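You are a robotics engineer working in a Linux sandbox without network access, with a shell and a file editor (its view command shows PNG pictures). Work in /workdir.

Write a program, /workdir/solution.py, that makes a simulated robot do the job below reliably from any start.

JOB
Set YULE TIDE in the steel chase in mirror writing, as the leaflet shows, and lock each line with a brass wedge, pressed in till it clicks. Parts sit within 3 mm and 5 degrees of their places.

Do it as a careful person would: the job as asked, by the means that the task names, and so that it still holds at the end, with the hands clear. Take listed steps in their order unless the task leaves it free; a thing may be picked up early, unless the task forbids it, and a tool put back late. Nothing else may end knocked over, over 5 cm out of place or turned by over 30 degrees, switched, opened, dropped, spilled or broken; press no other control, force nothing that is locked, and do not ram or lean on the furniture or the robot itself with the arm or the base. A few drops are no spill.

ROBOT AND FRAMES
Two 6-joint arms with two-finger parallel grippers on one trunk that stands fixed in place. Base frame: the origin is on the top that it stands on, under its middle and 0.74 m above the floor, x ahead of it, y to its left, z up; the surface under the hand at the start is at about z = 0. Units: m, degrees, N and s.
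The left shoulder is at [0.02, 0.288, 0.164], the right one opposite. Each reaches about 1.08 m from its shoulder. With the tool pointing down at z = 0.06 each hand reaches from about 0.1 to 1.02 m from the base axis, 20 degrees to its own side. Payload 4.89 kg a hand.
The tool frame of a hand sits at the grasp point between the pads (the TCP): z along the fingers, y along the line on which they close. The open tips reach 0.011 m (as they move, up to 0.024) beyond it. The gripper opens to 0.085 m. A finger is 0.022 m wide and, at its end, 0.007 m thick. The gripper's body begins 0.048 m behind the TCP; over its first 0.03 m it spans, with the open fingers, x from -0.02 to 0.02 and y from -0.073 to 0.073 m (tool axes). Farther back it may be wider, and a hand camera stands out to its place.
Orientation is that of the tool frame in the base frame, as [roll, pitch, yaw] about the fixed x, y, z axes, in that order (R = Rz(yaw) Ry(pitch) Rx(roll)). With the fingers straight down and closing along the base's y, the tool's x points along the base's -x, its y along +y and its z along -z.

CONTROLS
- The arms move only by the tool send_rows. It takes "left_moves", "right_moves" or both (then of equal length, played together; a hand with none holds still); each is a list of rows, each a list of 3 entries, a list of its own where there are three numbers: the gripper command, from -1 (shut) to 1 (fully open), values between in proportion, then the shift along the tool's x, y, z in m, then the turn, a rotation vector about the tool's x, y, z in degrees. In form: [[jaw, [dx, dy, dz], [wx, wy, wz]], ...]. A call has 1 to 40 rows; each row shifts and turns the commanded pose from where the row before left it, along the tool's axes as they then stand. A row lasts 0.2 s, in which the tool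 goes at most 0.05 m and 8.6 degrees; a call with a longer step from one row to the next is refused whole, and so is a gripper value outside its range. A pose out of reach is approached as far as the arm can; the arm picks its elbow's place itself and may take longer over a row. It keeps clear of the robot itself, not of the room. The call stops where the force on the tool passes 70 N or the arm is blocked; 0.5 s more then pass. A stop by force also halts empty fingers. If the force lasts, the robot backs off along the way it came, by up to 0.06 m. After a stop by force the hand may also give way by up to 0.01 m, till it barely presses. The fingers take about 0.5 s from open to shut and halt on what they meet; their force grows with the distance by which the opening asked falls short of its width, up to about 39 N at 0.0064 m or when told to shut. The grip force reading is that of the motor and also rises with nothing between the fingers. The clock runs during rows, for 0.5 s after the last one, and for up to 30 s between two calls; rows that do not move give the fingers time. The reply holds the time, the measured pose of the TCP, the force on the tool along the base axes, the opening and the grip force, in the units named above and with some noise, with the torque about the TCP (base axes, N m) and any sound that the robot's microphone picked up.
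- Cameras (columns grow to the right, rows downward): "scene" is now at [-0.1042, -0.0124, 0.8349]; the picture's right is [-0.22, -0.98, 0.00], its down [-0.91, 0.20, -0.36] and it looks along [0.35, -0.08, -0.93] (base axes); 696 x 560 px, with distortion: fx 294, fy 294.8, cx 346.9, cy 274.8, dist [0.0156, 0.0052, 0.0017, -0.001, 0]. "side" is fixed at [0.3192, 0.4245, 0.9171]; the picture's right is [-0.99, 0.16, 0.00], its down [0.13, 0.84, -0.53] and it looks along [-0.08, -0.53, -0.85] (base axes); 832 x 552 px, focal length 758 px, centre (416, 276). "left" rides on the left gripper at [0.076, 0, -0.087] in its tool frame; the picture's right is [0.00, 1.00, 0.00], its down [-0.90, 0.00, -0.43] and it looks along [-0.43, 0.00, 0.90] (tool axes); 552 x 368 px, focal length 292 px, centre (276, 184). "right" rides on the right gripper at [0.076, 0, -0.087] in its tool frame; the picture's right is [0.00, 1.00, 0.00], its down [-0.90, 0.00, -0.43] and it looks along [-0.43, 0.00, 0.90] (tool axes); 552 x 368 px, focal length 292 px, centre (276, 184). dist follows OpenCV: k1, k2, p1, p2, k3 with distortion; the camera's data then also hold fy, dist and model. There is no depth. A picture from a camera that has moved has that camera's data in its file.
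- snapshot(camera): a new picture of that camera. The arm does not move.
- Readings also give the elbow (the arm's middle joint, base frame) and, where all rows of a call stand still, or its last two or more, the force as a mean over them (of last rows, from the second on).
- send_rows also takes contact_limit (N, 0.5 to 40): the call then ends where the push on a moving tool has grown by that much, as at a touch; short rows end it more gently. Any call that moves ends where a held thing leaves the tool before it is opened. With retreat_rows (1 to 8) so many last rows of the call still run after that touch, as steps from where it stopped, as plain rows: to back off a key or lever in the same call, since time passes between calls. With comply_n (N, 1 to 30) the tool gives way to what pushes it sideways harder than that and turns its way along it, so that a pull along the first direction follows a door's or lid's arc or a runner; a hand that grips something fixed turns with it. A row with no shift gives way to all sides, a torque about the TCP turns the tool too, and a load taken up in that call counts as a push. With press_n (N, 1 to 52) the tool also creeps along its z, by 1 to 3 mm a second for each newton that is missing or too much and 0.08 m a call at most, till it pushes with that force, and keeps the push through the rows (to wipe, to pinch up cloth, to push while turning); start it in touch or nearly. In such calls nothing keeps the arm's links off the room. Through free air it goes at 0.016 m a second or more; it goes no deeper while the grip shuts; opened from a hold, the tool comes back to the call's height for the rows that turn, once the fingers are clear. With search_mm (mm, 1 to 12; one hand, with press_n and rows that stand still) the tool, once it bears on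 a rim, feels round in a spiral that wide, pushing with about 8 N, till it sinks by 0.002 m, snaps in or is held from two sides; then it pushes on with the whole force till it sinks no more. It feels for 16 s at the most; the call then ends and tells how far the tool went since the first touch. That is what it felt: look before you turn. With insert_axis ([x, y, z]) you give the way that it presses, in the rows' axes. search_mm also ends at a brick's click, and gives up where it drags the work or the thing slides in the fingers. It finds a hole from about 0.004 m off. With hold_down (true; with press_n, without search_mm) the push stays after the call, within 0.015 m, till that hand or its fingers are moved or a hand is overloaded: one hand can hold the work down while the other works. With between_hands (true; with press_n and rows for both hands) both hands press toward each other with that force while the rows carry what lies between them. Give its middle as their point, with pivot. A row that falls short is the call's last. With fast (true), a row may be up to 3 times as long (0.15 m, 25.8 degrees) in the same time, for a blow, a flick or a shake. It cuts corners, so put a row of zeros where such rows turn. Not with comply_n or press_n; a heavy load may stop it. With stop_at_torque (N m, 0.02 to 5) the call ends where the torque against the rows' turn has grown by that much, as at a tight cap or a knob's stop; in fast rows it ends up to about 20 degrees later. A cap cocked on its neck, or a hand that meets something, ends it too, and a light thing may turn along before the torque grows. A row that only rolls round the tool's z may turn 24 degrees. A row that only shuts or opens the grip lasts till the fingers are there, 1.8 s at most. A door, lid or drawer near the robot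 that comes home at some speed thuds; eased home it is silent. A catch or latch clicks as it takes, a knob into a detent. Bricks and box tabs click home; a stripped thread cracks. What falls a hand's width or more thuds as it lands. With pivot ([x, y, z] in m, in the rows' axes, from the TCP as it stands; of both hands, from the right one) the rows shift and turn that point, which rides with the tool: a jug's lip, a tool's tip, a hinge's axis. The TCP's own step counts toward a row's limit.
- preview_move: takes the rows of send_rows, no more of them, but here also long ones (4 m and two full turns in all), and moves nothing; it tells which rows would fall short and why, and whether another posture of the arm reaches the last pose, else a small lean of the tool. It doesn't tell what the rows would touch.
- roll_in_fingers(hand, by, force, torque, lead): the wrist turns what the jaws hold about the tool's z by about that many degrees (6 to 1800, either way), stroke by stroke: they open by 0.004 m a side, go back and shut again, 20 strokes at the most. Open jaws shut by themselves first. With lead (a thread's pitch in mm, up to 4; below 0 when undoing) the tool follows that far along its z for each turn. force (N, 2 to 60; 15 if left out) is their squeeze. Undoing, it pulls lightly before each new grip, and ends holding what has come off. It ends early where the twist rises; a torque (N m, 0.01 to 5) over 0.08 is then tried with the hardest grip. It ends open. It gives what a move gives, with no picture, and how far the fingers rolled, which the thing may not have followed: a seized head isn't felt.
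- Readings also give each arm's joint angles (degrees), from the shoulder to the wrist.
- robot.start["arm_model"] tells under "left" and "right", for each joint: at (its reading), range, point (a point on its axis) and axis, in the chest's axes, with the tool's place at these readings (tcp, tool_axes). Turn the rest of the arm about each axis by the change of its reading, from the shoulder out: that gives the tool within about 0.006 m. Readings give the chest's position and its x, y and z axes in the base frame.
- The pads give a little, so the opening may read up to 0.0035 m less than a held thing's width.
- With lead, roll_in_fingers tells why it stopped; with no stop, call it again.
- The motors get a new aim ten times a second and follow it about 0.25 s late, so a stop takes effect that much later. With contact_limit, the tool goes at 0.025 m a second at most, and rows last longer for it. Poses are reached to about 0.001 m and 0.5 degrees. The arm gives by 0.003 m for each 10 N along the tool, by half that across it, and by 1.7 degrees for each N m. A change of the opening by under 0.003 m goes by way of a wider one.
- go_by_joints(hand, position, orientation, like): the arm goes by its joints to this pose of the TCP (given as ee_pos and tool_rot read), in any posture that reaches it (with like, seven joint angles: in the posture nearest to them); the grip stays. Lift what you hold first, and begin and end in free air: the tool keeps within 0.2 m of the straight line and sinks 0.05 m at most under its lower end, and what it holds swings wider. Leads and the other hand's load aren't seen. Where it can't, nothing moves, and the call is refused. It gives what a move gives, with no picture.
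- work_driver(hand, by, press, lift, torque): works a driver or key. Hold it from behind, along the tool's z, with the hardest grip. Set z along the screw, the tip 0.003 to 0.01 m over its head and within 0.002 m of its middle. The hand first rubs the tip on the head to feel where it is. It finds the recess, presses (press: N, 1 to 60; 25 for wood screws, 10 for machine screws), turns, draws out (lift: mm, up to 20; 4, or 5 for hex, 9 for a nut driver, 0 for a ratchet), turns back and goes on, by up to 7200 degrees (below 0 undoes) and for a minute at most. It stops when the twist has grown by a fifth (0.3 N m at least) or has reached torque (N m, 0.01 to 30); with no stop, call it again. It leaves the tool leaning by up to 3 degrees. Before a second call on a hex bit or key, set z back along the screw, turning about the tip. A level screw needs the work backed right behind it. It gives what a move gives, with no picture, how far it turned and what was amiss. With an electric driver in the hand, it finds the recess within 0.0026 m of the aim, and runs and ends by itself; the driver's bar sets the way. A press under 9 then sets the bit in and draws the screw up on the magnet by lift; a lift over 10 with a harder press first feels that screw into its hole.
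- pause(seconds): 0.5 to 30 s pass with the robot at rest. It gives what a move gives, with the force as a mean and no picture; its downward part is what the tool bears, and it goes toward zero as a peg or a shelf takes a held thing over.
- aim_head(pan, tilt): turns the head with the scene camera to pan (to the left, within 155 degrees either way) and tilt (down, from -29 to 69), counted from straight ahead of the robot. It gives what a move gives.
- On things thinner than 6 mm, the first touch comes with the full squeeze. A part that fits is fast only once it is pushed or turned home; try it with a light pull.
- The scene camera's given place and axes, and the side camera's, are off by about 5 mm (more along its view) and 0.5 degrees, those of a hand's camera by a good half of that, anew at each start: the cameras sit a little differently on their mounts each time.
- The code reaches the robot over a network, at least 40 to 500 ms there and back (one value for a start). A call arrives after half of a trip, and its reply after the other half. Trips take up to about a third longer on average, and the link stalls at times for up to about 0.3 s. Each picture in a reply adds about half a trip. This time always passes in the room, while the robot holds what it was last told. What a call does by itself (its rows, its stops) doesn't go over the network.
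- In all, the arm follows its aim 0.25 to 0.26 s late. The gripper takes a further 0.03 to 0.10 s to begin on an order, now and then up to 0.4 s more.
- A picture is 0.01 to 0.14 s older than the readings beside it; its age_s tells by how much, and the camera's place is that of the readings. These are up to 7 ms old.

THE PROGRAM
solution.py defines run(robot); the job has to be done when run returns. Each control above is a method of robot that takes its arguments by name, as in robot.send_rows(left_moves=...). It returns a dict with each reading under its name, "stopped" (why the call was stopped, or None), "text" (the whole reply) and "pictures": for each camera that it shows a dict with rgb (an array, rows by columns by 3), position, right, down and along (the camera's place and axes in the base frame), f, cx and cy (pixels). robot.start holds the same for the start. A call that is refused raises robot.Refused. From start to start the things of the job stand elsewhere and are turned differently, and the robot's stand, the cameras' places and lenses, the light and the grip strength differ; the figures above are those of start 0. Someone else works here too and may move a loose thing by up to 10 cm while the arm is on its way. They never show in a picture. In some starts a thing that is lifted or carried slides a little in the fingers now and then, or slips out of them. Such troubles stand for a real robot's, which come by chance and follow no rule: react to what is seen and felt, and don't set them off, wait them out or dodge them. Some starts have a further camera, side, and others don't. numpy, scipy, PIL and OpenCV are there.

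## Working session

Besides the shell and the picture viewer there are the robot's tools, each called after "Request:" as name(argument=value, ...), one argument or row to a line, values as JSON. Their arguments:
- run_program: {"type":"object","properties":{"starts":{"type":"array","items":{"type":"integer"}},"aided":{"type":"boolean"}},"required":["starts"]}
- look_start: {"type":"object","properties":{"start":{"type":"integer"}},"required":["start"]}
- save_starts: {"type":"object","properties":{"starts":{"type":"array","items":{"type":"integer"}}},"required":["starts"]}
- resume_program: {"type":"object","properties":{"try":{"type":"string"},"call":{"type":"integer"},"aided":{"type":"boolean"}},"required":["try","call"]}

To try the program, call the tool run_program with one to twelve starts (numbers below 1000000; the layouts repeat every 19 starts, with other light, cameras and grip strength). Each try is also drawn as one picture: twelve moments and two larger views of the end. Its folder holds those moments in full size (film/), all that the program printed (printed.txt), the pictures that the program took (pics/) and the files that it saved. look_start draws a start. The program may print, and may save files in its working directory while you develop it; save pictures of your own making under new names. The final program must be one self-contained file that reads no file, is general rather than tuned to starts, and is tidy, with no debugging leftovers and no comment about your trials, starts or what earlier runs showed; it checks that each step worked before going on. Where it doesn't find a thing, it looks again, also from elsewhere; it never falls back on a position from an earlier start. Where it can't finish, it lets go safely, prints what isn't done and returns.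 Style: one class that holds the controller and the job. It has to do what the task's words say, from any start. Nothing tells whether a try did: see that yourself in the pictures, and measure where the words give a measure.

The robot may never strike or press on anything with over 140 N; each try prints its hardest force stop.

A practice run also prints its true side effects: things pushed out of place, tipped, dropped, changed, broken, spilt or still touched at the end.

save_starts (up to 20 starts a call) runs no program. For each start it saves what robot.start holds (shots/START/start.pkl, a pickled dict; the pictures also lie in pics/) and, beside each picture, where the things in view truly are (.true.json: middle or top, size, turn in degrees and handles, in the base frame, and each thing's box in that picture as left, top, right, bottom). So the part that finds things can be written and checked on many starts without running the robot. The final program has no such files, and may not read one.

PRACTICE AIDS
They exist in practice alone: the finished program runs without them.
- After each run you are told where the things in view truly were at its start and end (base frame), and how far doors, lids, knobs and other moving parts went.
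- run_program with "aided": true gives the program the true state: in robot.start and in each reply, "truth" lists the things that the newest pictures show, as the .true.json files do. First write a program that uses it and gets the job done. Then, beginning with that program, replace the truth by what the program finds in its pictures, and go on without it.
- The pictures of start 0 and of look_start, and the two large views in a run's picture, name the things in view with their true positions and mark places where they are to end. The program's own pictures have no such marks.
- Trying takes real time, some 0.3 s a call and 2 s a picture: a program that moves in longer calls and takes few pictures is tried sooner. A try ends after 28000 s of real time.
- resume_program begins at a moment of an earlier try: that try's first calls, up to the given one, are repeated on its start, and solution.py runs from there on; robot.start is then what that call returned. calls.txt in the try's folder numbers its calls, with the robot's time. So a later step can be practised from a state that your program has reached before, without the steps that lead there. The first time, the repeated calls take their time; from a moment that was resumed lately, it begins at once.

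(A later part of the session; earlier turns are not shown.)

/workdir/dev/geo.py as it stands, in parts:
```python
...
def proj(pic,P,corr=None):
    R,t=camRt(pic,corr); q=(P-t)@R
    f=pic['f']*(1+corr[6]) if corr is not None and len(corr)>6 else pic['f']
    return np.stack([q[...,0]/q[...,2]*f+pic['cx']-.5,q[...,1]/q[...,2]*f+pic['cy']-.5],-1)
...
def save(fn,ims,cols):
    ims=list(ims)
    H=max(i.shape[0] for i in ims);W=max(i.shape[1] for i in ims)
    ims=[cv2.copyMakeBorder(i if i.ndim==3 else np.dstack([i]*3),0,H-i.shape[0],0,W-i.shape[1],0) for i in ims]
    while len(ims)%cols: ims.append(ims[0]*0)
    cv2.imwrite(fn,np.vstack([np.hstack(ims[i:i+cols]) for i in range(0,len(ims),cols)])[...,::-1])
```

```bash
cd /workdir; head -42 $(ls -d runs/* | tail -1)/printed.txt
```

```text
grip 0.056 [0.6198, -0.0817, 0.2647] [-180.0, 0.0, -180.0] [-0.3, 0.8, -0.5] [0.0, 0.02, 0.01] 0.0565 1.1 [] 
grip 0 [0.2455, -0.2326, 0.0427] [-180.0, 0.1, 127.1] [-0.4, -0.2, 0.2] [0.03, -0.01, 0.01] 0.0417 7.3 [] 
over [0.3548, 0.063, 0.0611] [180.0, 0.2, 89.9] [-0.4, -0.2, -0.4] [-0.02, 0.02, 0.02] 0.0417 12.6 [] 
touch [0.3552, 0.0629, 0.0527] [180.0, 0.2, 89.9] [-0.5, -0.4, -1.6] [0.03, 0.0, -0.02] 0.0417 14.2 []  the force on the tool changed
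grip 0.052 [0.3552, 0.0629, 0.0525] [180.0, 0.2, 89.9] [-0.5, -0.1, 0.0] [0.0, 0.03, -0.01] 0.0518 15.3 [] 
up [0.3538, 0.063, 0.0843] [179.9, 0.1, 89.9] [-0.1, 0.1, -0.3] [-0.02, -0.02, 0.0] 0.0518 16.1 [] 
{'name': 'brass wedge', 'centre': [0.354, 0.062, 0.023], 'size': [0.016, 0.042, 0.019], 'yaw': -90.0, 'tilt': 0, 'foot_top_z': [0.013, 0.032]}
grip 0 [0.3539, 0.063, 0.0838] [180.0, 0.2, 89.9] [0.5, 0.6, -0.3] [0.0, 0.0, -0.01] 0.0 17.5 [] 
touch [0.3559, 0.0674, 0.0559] [-179.7, -0.4, 89.9] [0.3, 0.3, 0.3] [0.01, -0.03, 0.03] 0.0 21.5 ['heard: snap'] : the force on the tool change
4 [0.3561, 0.0674, 0.055] [-179.7, -0.4, 89.8] [-1.0, -0.8, 5.3] [-0.08, 0.03, -0.01] 0.0 22.9 [] 
6 [0.3561, 0.0674, 0.055] [-179.7, -0.4, 89.8] [-0.5, -0.8, 4.5] [-0.08, 0.04, -0.02] 0.0 24.3 [] 
8 [0.3561, 0.0675, 0.055] [-179.7, -0.3, 89.8] [-0.9, -1.4, 7.7] [-0.11, -0.01, -0.01] 0.0 25.8 [] 
10 [0.3561, 0.0675, 0.055] [-179.7, -0.3, 89.8] [-2.1, -1.8, 9.7] [-0.17, 0.07, 0.0] 0.0 27.2 [] 
12 [0.3561, 0.0676, 0.0549] [-179.9, -0.1, 89.9] [-3.1, -2.7, 12.4] [-0.15, 0.03, 0.02] 0.0 28.6 [] 
15 [0.356, 0.0676, 0.0549] [179.9, -0.1, 89.9] [-0.9, -3.7, 14.1] [-0.18, 0.07, 0.0] 0.0 30.0 [] 
20 [0.3561, 0.0677, 0.0549] [180.0, -0.1, 89.9] [-3.2, -4.2, 20.1] [-0.19, 0.08, 0.0] 0.0 31.4 [] 
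30 [0.3561, 0.0678, 0.0548] [179.8, 0.0, 89.9] [-4.2, -7.5, 31.2] [-0.34, 0.09, 0.0] 0.0 32.9 [] 
up [0.3543, 0.0667, 0.0718] [-179.8, -0.5, 89.9] [0.5, 0.5, 0.0] [-0.02, -0.01, -0.02] 0.0 33.7 [] 
{'name': 'brass wedge', 'centre': [0.354, 0.063, 0.022], 'size': [0.016, 0.042, 0.019], 'yaw': -90.0, 'tilt': 0, 'foot_top_z': [0.012, 0.031]}
grip 0.056 [0.3544, 0.0668, 0.0718] [-179.8, -0.5, 89.9] [0.3, 0.7, -0.2] [0.01, -0.05, -0.01] 0.0555 35.1 [] 
grip 0 [0.3548, 0.0632, 0.048] [-179.8, 0.1, 90.4] [-2.8, 0.3, -0.3] [-0.02, 0.05, -0.01] 0.0415 39.0 ['heard: pop'] 
pull [0.3544, 0.0627, 0.0493] [-179.9, 0.0, 90.4] [0.5, 1.0, 0.8] [0.01, 0.03, -0.02] 0.0415 40.5 [] 
pull [0.3544, 0.0629, 0.0515] [-179.9, 0.1, 90.4] [-0.7, 0.8, -1.6] [0.0, 0.04, 0.02] 0.0415 41.9 [] 
pull [0.3543, 0.0628, 0.0541] [-179.9, 0.1, 90.4] [0.5, 0.2, -1.3] [-0.01, -0.01, 0.01] 0.0415 43.3 [] 
pull [0.3542, 0.063, 0.0561] [-179.9, 0.1, 90.4] [0.1, 0.7, -1.7] [0.0, 0.01, -0.01] 0.0415 44.8 [] 
pull [0.3542, 0.0628, 0.0575] [-179.9, 0.1, 90.4] [-0.7, -0.7, -0.8] [0.01, -0.01, -0.02] 0.0415 46.2 [] 
pull [0.3542, 0.0629, 0.0592] [-179.9, 0.1, 90.4] [0.0, -0.2, -1.4] [-0.01, 0.0, 0.0] 0.0415 47.6 [] 
pull [0.3541, 0.0628, 0.0607] [-179.9, 0.1, 90.4] [-0.2, 0.1, -0.8] [0.02, 0.01, 0.01] 0.0415 49.0 [] 
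pull [0.354, 0.0627, 0.0625] [-179.9, 0.1, 90.4] [0.3, 0.0, -1.9] [-0.01, -0.01, -0.02] 0.0415 50.5 [] 
touch [0.3547, 0.0635, 0.0513] [-179.9, 0.1, 90.4] [-1.6, 0.8, -1.2] [0.01, 0.03, -0.02] 0.0415 52.8 []  the force on the tool changed
grip 0.052 [0.3547, 0.0634, 0.0516] [-179.9, 0.1, 90.4] [-0.5, -0.4, 1.1] [0.01, -0.01, -0.01] 0.0521 53.8 [] 
up [0.3541, 0.0612, 0.0929] [-180.0, 0.0, 90.4] [0.0, 0.4, -0.5] [-0.06, 0.0, 0.02] 0.0521 54.6 [] 
grip 0 [0.3541, 0.0612, 0.0927] [-179.9, 0.1, 90.4] [-0.9, -0.1, -0.1] [0.02, -0.01, 0.02] 0.0 56.2 [] 
touch [0.3542, 0.0685, 0.0554] [-179.9, 0.1, 89.9] [0.2, 0.2, -0.7] [0.02, -0.02, -0.01] 0.0 60.2 ['heard: snap'] : the force on the tool change
20 [0.3544, 0.0688, 0.0549] [180.0, 0.1, 89.9] [-3.9, -3.9, 19.4] [-0.16, 0.1, -0.01] 0.0 61.7 [] 
up [0.3551, 0.0679, 0.0765] [180.0, 0.0, 89.9] [-0.3, 0.4, -0.3] [0.01, -0.02, 0.01] 0.0 62.5 [] 
{'name': 'brass wedge', 'centre': [0.354, 0.063, 0.022], 'size': [0.016, 0.042, 0.019], 'yaw': -90.0, 'tilt': 0, 'foot_top_z': [0.012, 0.031]}
grip 0.056 [0.355, 0.0679, 0.0764] [-179.9, 0.0, 89.9] [0.1, 0.2, -1.3] [0.03, 0.02, -0.05] 0.0556 63.9 [] 
grip 0 [0.2245, -0.1413, 0.0426] [180.0, 0.1, 161.3] [0.8, 1.1, -1.0] [0.0, 0.0, 0.0] 0.0417 70.1 [] 
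over [0.2847, 0.0572, 0.0607] [-180.0, 0.0, 89.9] [0.3, -0.2, -2.0] [0.0, 0.0, 0.0] 0.0417 75.5 [] 
touch [0.2844, 0.0583, 0.0551] [-180.0, -0.1, 89.9] [-0.1, 0.2, -0.7] [0.03, 0.02, -0.01] 0.0417 77.1 []  the force on the tool changed
search [0.286, 0.0559, 0.0458] [179.9, 0.2, 90.7] [-0.1, 0.7, 0.4] [-0.04, 0.0, -0.01] 0.0417 80.2 ['heard: snap']  it sank and bears again, or i
```

```bash
cd /workdir/dev; python3 - <<'E'
from geo import *
L=pickle.load(open('../runs/008_start14/log.pkl','rb'))
ims=[]
for l in L[-4:]:
    uv=proj(l['pic'],np.array([0.42,-0.03,0.019])).astype(int)
    ims.append(cv2.resize(l['pic']['rgb'][uv[1]-50:uv[1]+50,uv[0]-55:uv[0]+55][::-1,::-1],None,fx=4,fy=4,interpolation=cv2.INTER_CUBIC))
L=pickle.load(open('../runs/006_start14/log.pkl','rb'))
for l in L:
    if l['tag'] in('look_w',):
        ims.append(cv2.resize(l['pic']['rgb'][184-50:184+50,276-55:276+55][::-1,::-1],None,fx=4,fy=4,interpolation=cv2.INTER_CUBIC))
for l in L:
    if l['tag'] in('held_w','held_y','held_l'):
        ims.append(cv2.resize(l['pic']['rgb'][184-10:184+115,276-68:276+69][::-1,::-1],None,fx=3.2,fy=3.2,interpolation=cv2.INTER_CUBIC))
save('../tmp/a.png',ims,4)
E
```

```text
(no output)
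```

View /workdir/tmp/a.png

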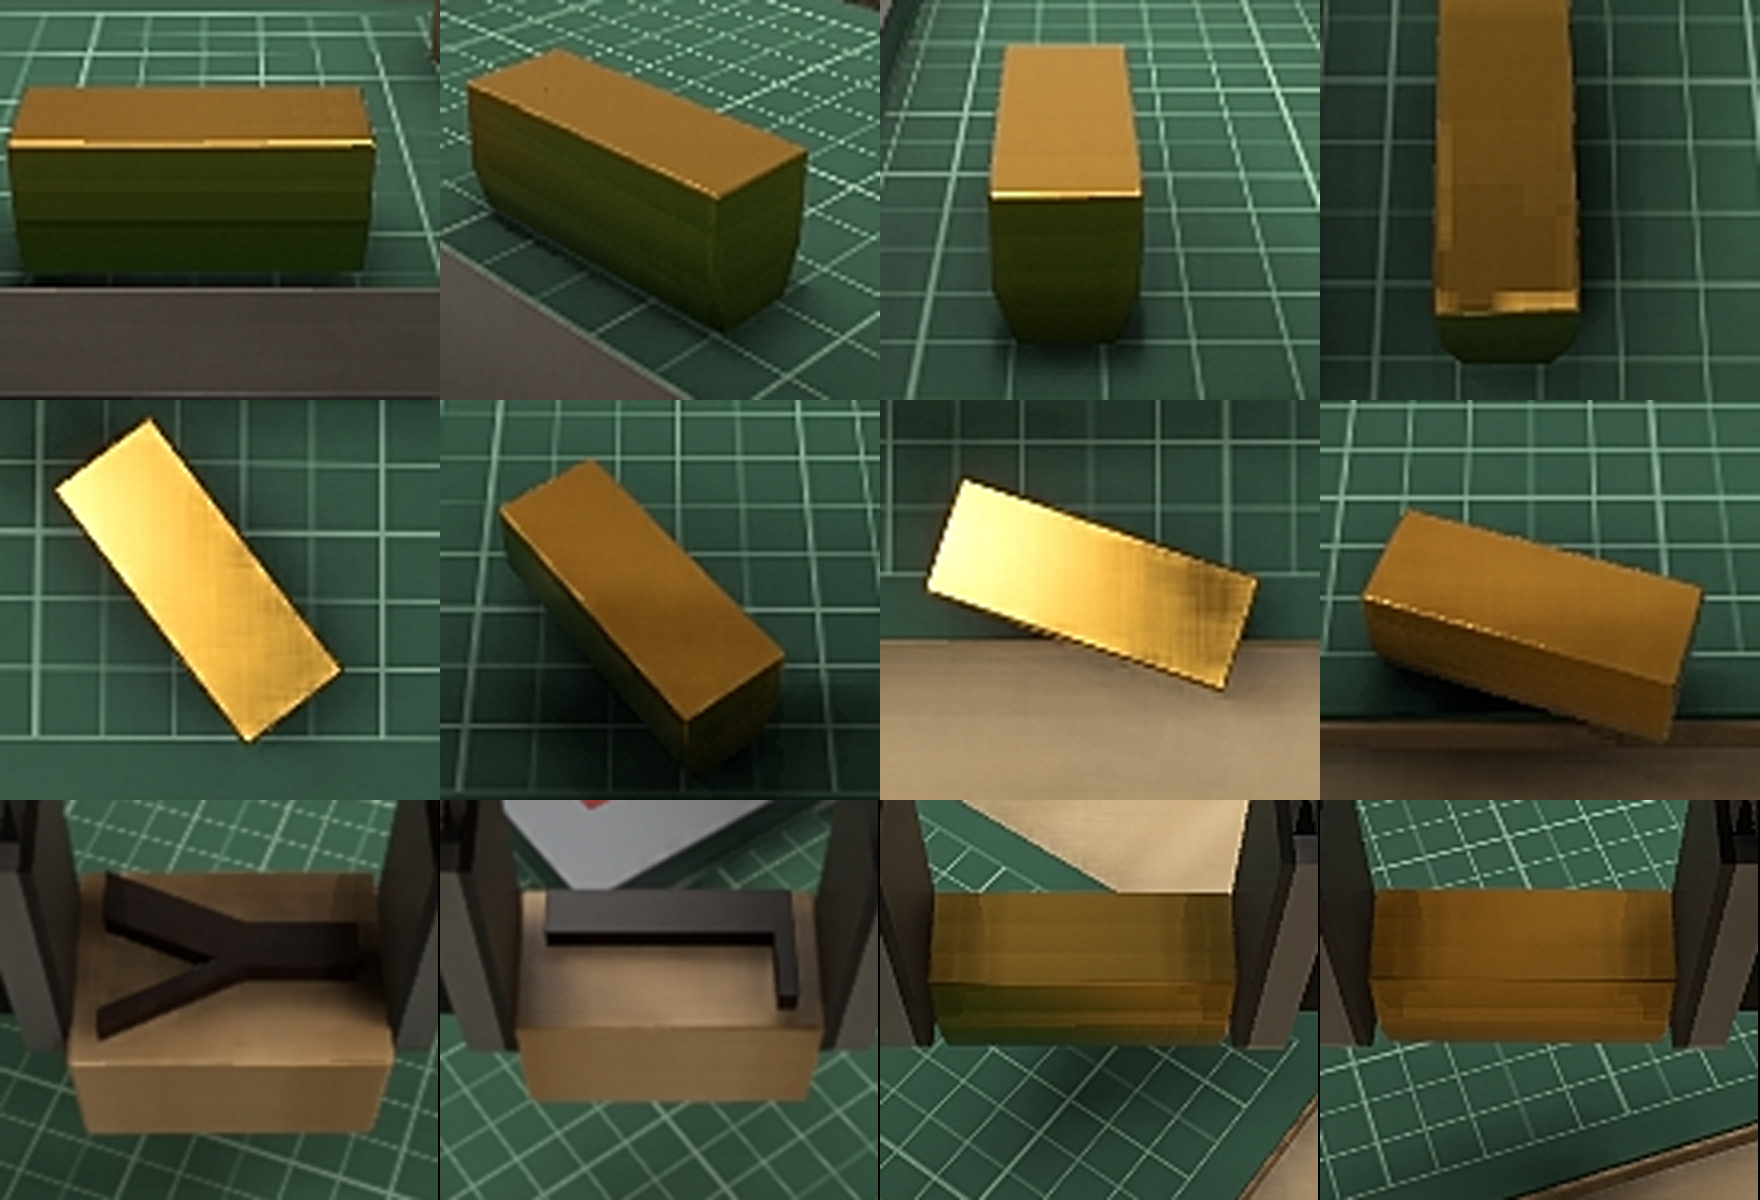

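```bash
cd /workdir; ls; ls runs dev tmp; cat dev/base.py; cat dev/geo.py; cat dev/kin.py
```

```text
dev
pics
runs
shots
solution.py
start0
tmp
dev:
__pycache__
base.py
geo.py
kin.py
m.py
mont.py
summ.py
t1.py
t2.py
t3.py
t4.py
t5.py

runs:
002_start0
003_start0
004_start0
005_start0
006_start14
007_start14
008_start14

tmp:
a.png
corr0.npy
pvS.pkl
side0.png
side1.png
import numpy as np, time, os, pickle
from scipy.spatial.transform import Rotation as Rot
np.set_printoptions(suppress=True, precision=4, linewidth=160)
def down(yaw, pitch=0):
    return (Rot.from_euler('z', yaw, degrees=True)*Rot.from_euler('y', -pitch, degrees=True)).as_matrix() @ np.diag([-1., 1, -1])
CAM=np.array([0.076,0,-0.087]); AL=np.array([-0.43,0,0.903])
def look(target, dist, yaw, pitch):
    R=down(yaw,pitch)
    return np.array(target)-R@(CAM+AL*dist), R
class C:
    def __init__(s, robot):
        s.r = robot; s.last = robot.start; s.jaw = {'left': 1, 'right': 1}; s.log=[]; s.verbose=True; s.cmd={h:s.pose(h) for h in s.jaw}
    def pose(s, h):
        return np.array(s.last[h+'_ee_pos']), Rot.from_euler('xyz', s.last[h+'_tool_rot'], degrees=True).as_matrix()
    def rows(s, h, path, step=0.045):
        p, R = s.cmd[h]; rows = []
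        for q, Q in path:
            q = np.array(q, float)
            w = Rot.from_matrix(R.T @ Q).as_rotvec()
            n = int(max(1, np.ceil(np.linalg.norm(q-p)/step), np.ceil(np.degrees(np.linalg.norm(w))/8)))
            d = (q-p)/n
            for i in range(n):
                rows.append([s.jaw[h], (R.T@d).tolist(), np.degrees(w/n).tolist()])
                R = R @ Rot.from_rotvec(w/n).as_matrix()
            p = q
        return rows
    def send(s,h,rows,**kw):
        s.last = s.r.send_rows(**{h+'_moves': rows}, **kw)
        p,R=s.cmd[h]
        for j,d,w in rows:
            p=p+R@d; R=R@Rot.from_rotvec(w,degrees=True).as_matrix()
        s.cmd[h]=(p,R)
        m,Q=s.pose(h)
        g=1 if s.last['stopped'] or np.linalg.norm(p-m)>0.002 else 0.5
        s.cmd[h]=(p+g*(m-p),R@Rot.from_rotvec(0.5*Rot.from_matrix(R.T@Q).as_rotvec()).as_matrix())
        return s.last
    def go(s, h, *path, step=0.045, still=0, **kw):
        rows = s.rows(h, path, step)+[[s.jaw[h],[0,0,0],[0,0,0]]]*still
        for i in range(0, len(rows), 40):
            s.send(h,rows[i:i+40],**kw)
            if s.last['stopped']: break
        p, R = s.pose(h)
        if s.verbose: print(h, 'err', np.round((p-path[-1][0])*1000, 1), np.round(np.degrees(Rot.from_matrix(R@path[-1][1].T).as_rotvec()), 2), s.last['stopped'], s.last['clock'], s.last[h+'_wrist_force'])
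    def snap(s, h, tag=''):
        r = s.r.snapshot(camera=h)
        s.log.append(dict(h=h,tag=tag,pic=r['pictures'][h],pose=s.pose(h) if h in s.jaw else None,truth=r.get('truth'),last={k:v for k,v in s.last.items() if k not in('pictures','truth','text','arm_model')}))
        return r
    def save(s): pickle.dump(s.log,open('log.pkl','wb'))

    def grip(s,h,w,n=1):
        s.jaw[h]=max(-1,w/0.085*2-1); s.send(h,[[s.jaw[h],[0,0,0],[0,0,0]]]*n); print('grip',w,s.last[h+'_gripper_width'],s.last[h+'_grasp_force'],s.last[h+'_wrist_force'],s.last[h+'_ft_torque'],s.last['clock'])
    def extra(s):
        print('   >>',[l for l in s.last['text'].split('\n') if not any(l.startswith(x) for x in ('left_','right_','chest','head','clock'))])
    def st(s,h): print('   st',s.last[h+'_ee_pos'],s.last[h+'_tool_rot'],s.last[h+'_wrist_force'],s.last[h+'_ft_torque'],s.last[h+'_gripper_width'],s.last['clock'])
def thing(r,name,near=None):
    T=r['truth']; T=T['things'] if isinstance(T,dict) else T
    c=[t for t in T if t['name']==name]
    if near is not None: c.sort(key=lambda t:np.linalg.norm(np.array(t['centre'][:2])-near[:2]))
    return c[0]
import numpy as np, cv2, pickle
from scipy.spatial.transform import Rotation as Rot
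np.set_printoptions(suppress=True, precision=4, linewidth=160)
def camRt(pic,corr=None):
    R=np.column_stack([pic['right'],pic['down'],pic['along']]); U,_,Vt=np.linalg.svd(R); R=U@Vt
    t=np.array(pic['position'],float)
    if corr is not None:
        t=t+R@corr[:3]; R=R@Rot.from_rotvec(corr[3:6]).as_matrix()
    return R,t
def proj(pic,P,corr=None):
    R,t=camRt(pic,corr); q=(P-t)@R
    f=pic['f']*(1+corr[6]) if corr is not None and len(corr)>6 else pic['f']
    return np.stack([q[...,0]/q[...,2]*f+pic['cx']-.5,q[...,1]/q[...,2]*f+pic['cy']-.5],-1)
def rect(pic,c,u,v,half,res,corr=None):
    a=np.arange(-half[0],half[0],res)+res/2;b=np.arange(-half[1],half[1],res)+res/2
    P=np.array(c)+a[None,:,None]*np.array(u)+b[:,None,None]*np.array(v)
    uv=proj(pic,P,corr).astype(np.float32)
    return cv2.remap(pic['rgb'],uv[...,0],uv[...,1],cv2.INTER_CUBIC)
def save(fn,ims,cols):
    ims=list(ims)
    H=max(i.shape[0] for i in ims);W=max(i.shape[1] for i in ims)
    ims=[cv2.copyMakeBorder(i if i.ndim==3 else np.dstack([i]*3),0,H-i.shape[0],0,W-i.shape[1],0) for i in ims]
    while len(ims)%cols: ims.append(ims[0]*0)
    cv2.imwrite(fn,np.vstack([np.hstack(ims[i:i+cols]) for i in range(0,len(ims),cols)])[...,::-1])
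import numpy as np
from scipy.spatial.transform import Rotation as Rot
def unit(v): return v/np.linalg.norm(v,axis=-1,keepdims=True)
def ik(h,p,R):
    """returns joints (deg) and link points in the base frame"""
    s=1 if h=='right' else -1
    M=np.array([1,s,1.]); base=np.array([0.06,-0.42,0.164])
    p=np.array(p)*M; z=R[:,2]*M; x=R[:,0]*M
    W=p-0.242*z; d=W-base; r=np.hypot(d[0],d[1])
    if r<0.135: return None
    j1=np.arctan2(d[1],d[0])-np.arcsin(0.134/r)
    f=np.array([np.cos(j1),np.sin(j1),0]);n=np.array([-f[1],f[0],0]);up=np.array([0,0,1.])
    a=unit(np.cross(z,n)); j5=np.arccos(z@n)
    w=d-0.1*a; u,v=w@f,w[2]; L=np.hypot(u,v)
    c=(L*L-0.425**2-0.392**2)/(2*0.425*0.392)
    if abs(c)>1: return None
    j3=np.arccos(c); j2=np.arctan2(u,v)-np.arctan2(0.392*np.sin(j3),0.425+0.392*c)
    j4=j2+j3+np.arctan2(a[2],a@f)
    j6=np.arctan2(np.cross(a,-x)@z,-x@a)
    el=base+0.425*(np.sin(j2)*f+np.cos(j2)*up); w1=base+u*f+v*up
    P=dict(base=base,sh=base+0.138*n,el0=el+0.138*n,el1=el+0.007*n,w1=w1+0.007*n,w2=w1+0.134*n,W=W,n=n,a=a,z=z)
    return np.degrees([j1,j2,j3,j4,j5,j6]),{k:v*M for k,v in P.items()}
if __name__=='__main__':
    import pickle;np.set_printoptions(suppress=True,precision=1)
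    for l in pickle.load(open('../runs/003_start0/log.pkl','rb')):
        print(l['h'],ik(l['h'],*l['pose'])[0],l['last'][l['h']+'_joint angles'])
```

```bash
cd /workdir; cat dev/t2.py; cat dev/t5.py; cat dev/summ.py; cat dev/m.py
```

```text
from geo import *
from scipy.optimize import least_squares
from scipy.ndimage import map_coordinates
L=pickle.load(open('../runs/003_start0/log.pkl','rb'))[:8]
# chase frame: u = right (-y), v = up(+x)
names='cx cy z yaw W H a0 a1 av0 av1 b0 b1 bv0 bv1 zf ra0 ra1 rav0 rav1 rb0 rb1 rbv0 rbv1 tw t0 t1'.split()
x0=np.array([270,-45,22,0,88,72,-65.5,65.5,12.7,55.3,-61,61,-55.3,-12.7,12,-64,-52,16,52,-59.5,-47.5,-52,-16,14,58,70.])
def edges(x):
    g=dict(zip(names,x)); E=[]
    def rectE(u0,u1,v0,v1,z,kind):
        c=[(u0,v0),(u1,v0),(u1,v1),(u0,v1)]
        for i in range(4): E.append(((*c[i],z),(*c[(i+1)%4],z),kind))
    rectE(-g['W'],g['W'],-g['H'],g['H'],g['z'],'out')
    rectE(g['a0'],g['a1'],g['av0'],g['av1'],g['z'],'rim');rectE(g['b0'],g['b1'],g['bv0'],g['bv1'],g['z'],'rim')
    rectE(g['a0'],g['a1'],g['av0'],g['av1'],g['zf'],'floor');rectE(g['b0'],g['b1'],g['bv0'],g['bv1'],g['zf'],'floor')
    rectE(g['ra0'],g['ra1'],g['rav0'],g['rav1'],g['zf'],'red');rectE(g['rb0'],g['rb1'],g['rbv0'],g['rbv1'],g['zf'],'red')
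    t=[(-g['tw'],g['t0']),(g['tw'],g['t0']),(0,g['t1'])]
    for i in range(3): E.append(((*t[i],g['z']),(*t[(i+1)%3],g['z']),'tri'))
    A=np.array([e[0] for e in E]);B=np.array([e[1] for e in E])
    c,s=np.cos(np.radians(g['yaw'])),np.sin(np.radians(g['yaw']))
    def w(P): return np.stack([g['cx']+c*P[:,1]+s*P[:,0],g['cy']-c*P[:,0]+s*P[:,1],P[:,2]],1)/1000
    return w(A),w(B),[e[2] for e in E]
x=np.r_[x0,np.zeros(7)]
def corr(x): return np.r_[x[-7:-4]/1000,np.radians(x[-4:-1]),x[-1]/100*0]
A,B,K=edges(x0)
ei=[];ts=[]
for i in range(len(A)):
    n=int(np.linalg.norm(B[i]-A[i])/0.002)
    for t in np.linspace(0.1,0.9,n): ei.append(i);ts.append(t)
ei=np.array(ei);ts=np.array(ts)[:,None];K=np.array(K)[ei]
def pts(x):
    A,B,_=edges(x[:-7]); return A[ei]*(1-ts)+B[ei]*ts,(B-A)[ei]
cen=[]
for l in L:
    im=l['pic']['rgb'].astype(float);m=((im[...,0]>1.8*im[...,1])&(im[...,0]>60)).astype(np.uint8)
    n,lab,st,ce=cv2.connectedComponentsWithStats(m)
    uv=proj(l['pic'],np.array([0.332,-0.045,0.022]));cen.append(ce[1:][np.linalg.norm(ce[1:]-uv,axis=1).argmin()])
def r0(y):
    return np.concatenate([proj(l['pic'],np.array([y[0]+62,y[1],22])/1000,np.r_[y[2:5]/1000,np.radians(y[5:8])])-c for l,c in zip(L,cen)]+[y[2:5]/5,y[5:8]/.4])
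y=least_squares(r0,[270,-45,0,0,0,0,0,0]).x;print(y,r0(y));x[:2]=y[:2];x[-7:-1]=y[2:]
for it,rad in enumerate([2.5,2.5,2,2,2,1.5,1.5,1.2]):
    P,D=pts(x);obs=[]
    for l in L:
        pic=l['pic'];im=pic['rgb'].astype(float)
        uv=proj(pic,P,corr(x));d=proj(pic,P+D*0.01,corr(x))-uv;d/=np.linalg.norm(d,axis=1)[:,None];n=np.stack([-d[:,1],d[:,0]],1)
        s=np.arange(-rad,rad+.01,0.1)
        def smp(o):
            q=uv[:,None]+n[:,None]*(s+o)[None,:,None]
            return np.stack([map_coordinates(im[...,c],[q[...,1],q[...,0]],order=3,mode='nearest') for c in range(3)],-1)
        g=np.linalg.norm(smp(.5)-smp(-.5),axis=-1);j=g.argmax(1)
        ok=(j>0)&(j<len(s)-1)&(g.max(1)>15)&(uv[:,0]>5)&(uv[:,0]<547)&(uv[:,1]>5)&(uv[:,1]<363)
        t=camRt(pic,corr(x))[1]
        outn=np.cross(D,[0,0,1.]);outn/=np.linalg.norm(outn,axis=1)[:,None]
        v=t-P;slope=-(v*outn).sum(1)/v[:,2]
        ok&=~((K=='floor')&(slope<0.25))
        ok&=~((K=='rim')&(np.abs(slope-0.1)<0.15))
        ok&=~((K=='red')&(slope<-0.05))
        if it<4: ok&=np.isin(K,['tri','out','rim'])
        obs.append((ok,uv+n*s[j][:,None],n))
    def res(x):
        P,_=pts(x)
        return np.concatenate([((proj(l['pic'],P,corr(x))-o[1])*o[2]).sum(1)[o[0]] for l,o in zip(L,obs)]+[(x-np.r_[x0,np.zeros(7)])*(0.05 if it>=3 else np.r_[np.zeros(4),np.ones(22)*10,np.zeros(7)+.05])])
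    r=least_squares(res,x,loss='cauchy',f_scale=max(0.3,rad/4));x=r.x
    print(it,np.median(np.abs(r.fun)),x[-7:])
print({n:round(v,2) for n,v in zip(names,x.tolist())})
P,_=pts(x)
for l,o in zip(L,obs):
    e=((proj(l['pic'],P,corr(x))-o[1])*o[2]).sum(1)
    print([ (k,round(np.median(e[o[0]&(K==k)]),2),round(np.median(np.abs(e[o[0]&(K==k)])),2)) for k in ['out','rim','floor','red','tri'] if (o[0]&(K==k)).any()].__repr__().replace('np.float64',''))
np.save('../tmp/corr0.npy',corr(x))
import pickle,re,collections
from kin import *
from scipy.optimize import least_squares
np.set_printoptions(suppress=True,precision=3,linewidth=170)
D=pickle.load(open('../runs/005_start0/pv.pkl','rb'))
cnt=collections.Counter();S=[]
for d in D:
    m=re.search(r'\(row (\d): ([^;]*); short by ([\d.]+) m and ([\d.]+)',d['t'])
    key=(d['kind'],m.group(1),m.group(2)) if m else (d['kind'],d['t'][:40])
    cnt[key]+=1
    if m and m.group(1)=='4' and 'meet' in m.group(2):
        d['p']=d['B']+unit(d['A']-d['B'])*float(m.group(3));d['why']=m.group(2);S.append(d)
for k in sorted(cnt): print(k,cnt[k])
pickle.dump(S,open('../tmp/pvS.pkl','wb'))
def seg(a,b,n=12): return a+np.linspace(0,1,n)[:,None]*(b-a)
def parts(h,p,R):
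    q,P=ik(h,p,R);n=P['n'];T=lambda *v:p+R@np.array(v)
    return dict(base=(seg(P['base']*[1,1,0],P['base']),0.065),sh=(seg(P['base'],P['sh']+0.02*n),0.06),up=(seg(P['sh'],P['el0'],30),0.05),elb=(seg(P['el0'],P['el1']),0.055),fore=(seg(P['el1'],P['w1'],30),0.038),w1=(seg(P['w1']-0.02*n,P['w2']),0.04),w2=(seg(P['w2'],P['W']),0.04),w3=(seg(P['W']-0.02*P['z'],T(0,0,-0.09)),0.04),
      gr=(np.vstack([seg(T(0,-0.055,-0.08),T(0,0.055,-0.08)),seg(T(0,-0.045,-0.04),T(0,0.045,-0.04))]),0.018),fing=(np.vstack([seg(T(0,s*0.035,-0.04),T(0,s*0.031,0.012)) for s in (-1,1)]),0.011),cam=(seg(T(0.085,-0.01,-0.105),T(0.085,0.01,-0.105)),0.02))
pole=dict(pb=(seg(np.array([0,0,0]),np.array([0,0,0.06])),0.045),pl=(seg(np.array([-0.08,0,0.08]),np.array([0.05,0,0.08])),0.025),po=(seg(np.array([0,0,0.08]),np.array([-0.12,0,0.85]),60),0.02))
res=collections.defaultdict(list)
for d in S:
    A=parts(d['h'],d['p'],d['R']);o='left' if d['h']=='right' else 'right';B=parts(o,*d['other'])
    pr=[]
    for a in ('fore','w1','w2','w3','gr','fing','cam'):
        for pre,G in (('own',{k:A[k] for k in ('base','sh','up')+(('fore',) if a in('gr','fing','cam') else ())}),('oth',B),('pole',pole)):
            for b,(Q,r) in G.items():
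                if a=='fore' and pre=='own' and b=='up': continue
                pr.append((np.linalg.norm(A[a][0][:,None]-Q,axis=-1).min()-r-A[a][1],a,pre+'.'+b))
    m=min(pr);res[(d['kind'],d['why'][15:],m[1],m[2])].append(m[0])
for k in sorted(res): print(k,len(res[k]),np.percentile(res[k],[0,25,50,75,100]))
import json,pickle,glob
for s in range(19):
    t=json.load(open(f'shots/{s}/pics/000_scene.true.json'))
    d=pickle.load(open(f'shots/{s}/start.pkl','rb'))
    print('== start',s,d['left_ee_pos'],d['right_ee_pos'],d.get('head pan, tilt'),d['chest position'],d['scene']['position'] if 'scene' in d else d['pictures']['scene']['position'])
    for th in t['things']:
        if 'shirt' in th['name'] and 'tray' not in th['name']: continue
        print('   ',th['name'][:22].ljust(22),th['centre'],th.get('size'),th.get('yaw'),th.get('tilt'),th.get('foot_top_z'))
import sys,cv2,numpy as np
# usage: m.py out scale cols [rot180] files...
out=sys.argv[1]; sc=float(sys.argv[2]); cols=int(sys.argv[3]); fs=sys.argv[4:]
rot=False
if fs[0]=='rot': rot=True; fs=fs[1:]
ims=[]
for f in fs:
    im=cv2.imread(f)
    if rot: im=im[::-1,::-1]
    im=cv2.resize(im,None,fx=sc,fy=sc,interpolation=cv2.INTER_CUBIC if sc>1 else cv2.INTER_AREA)
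    cv2.putText(im,f.split('/')[-1][:-4],(3,14),0,0.5,(0,0,255),1)
    ims.append(im)
H=max(i.shape[0] for i in ims);W=max(i.shape[1] for i in ims)
ims=[cv2.copyMakeBorder(i,0,H-i.shape[0],0,W-i.shape[1],0) for i in ims]
while len(ims)%cols: ims.append(ims[0]*0)
cv2.imwrite(out,np.vstack([np.hstack(ims[i:i+cols]) for i in range(0,len(ims),cols)]))
```

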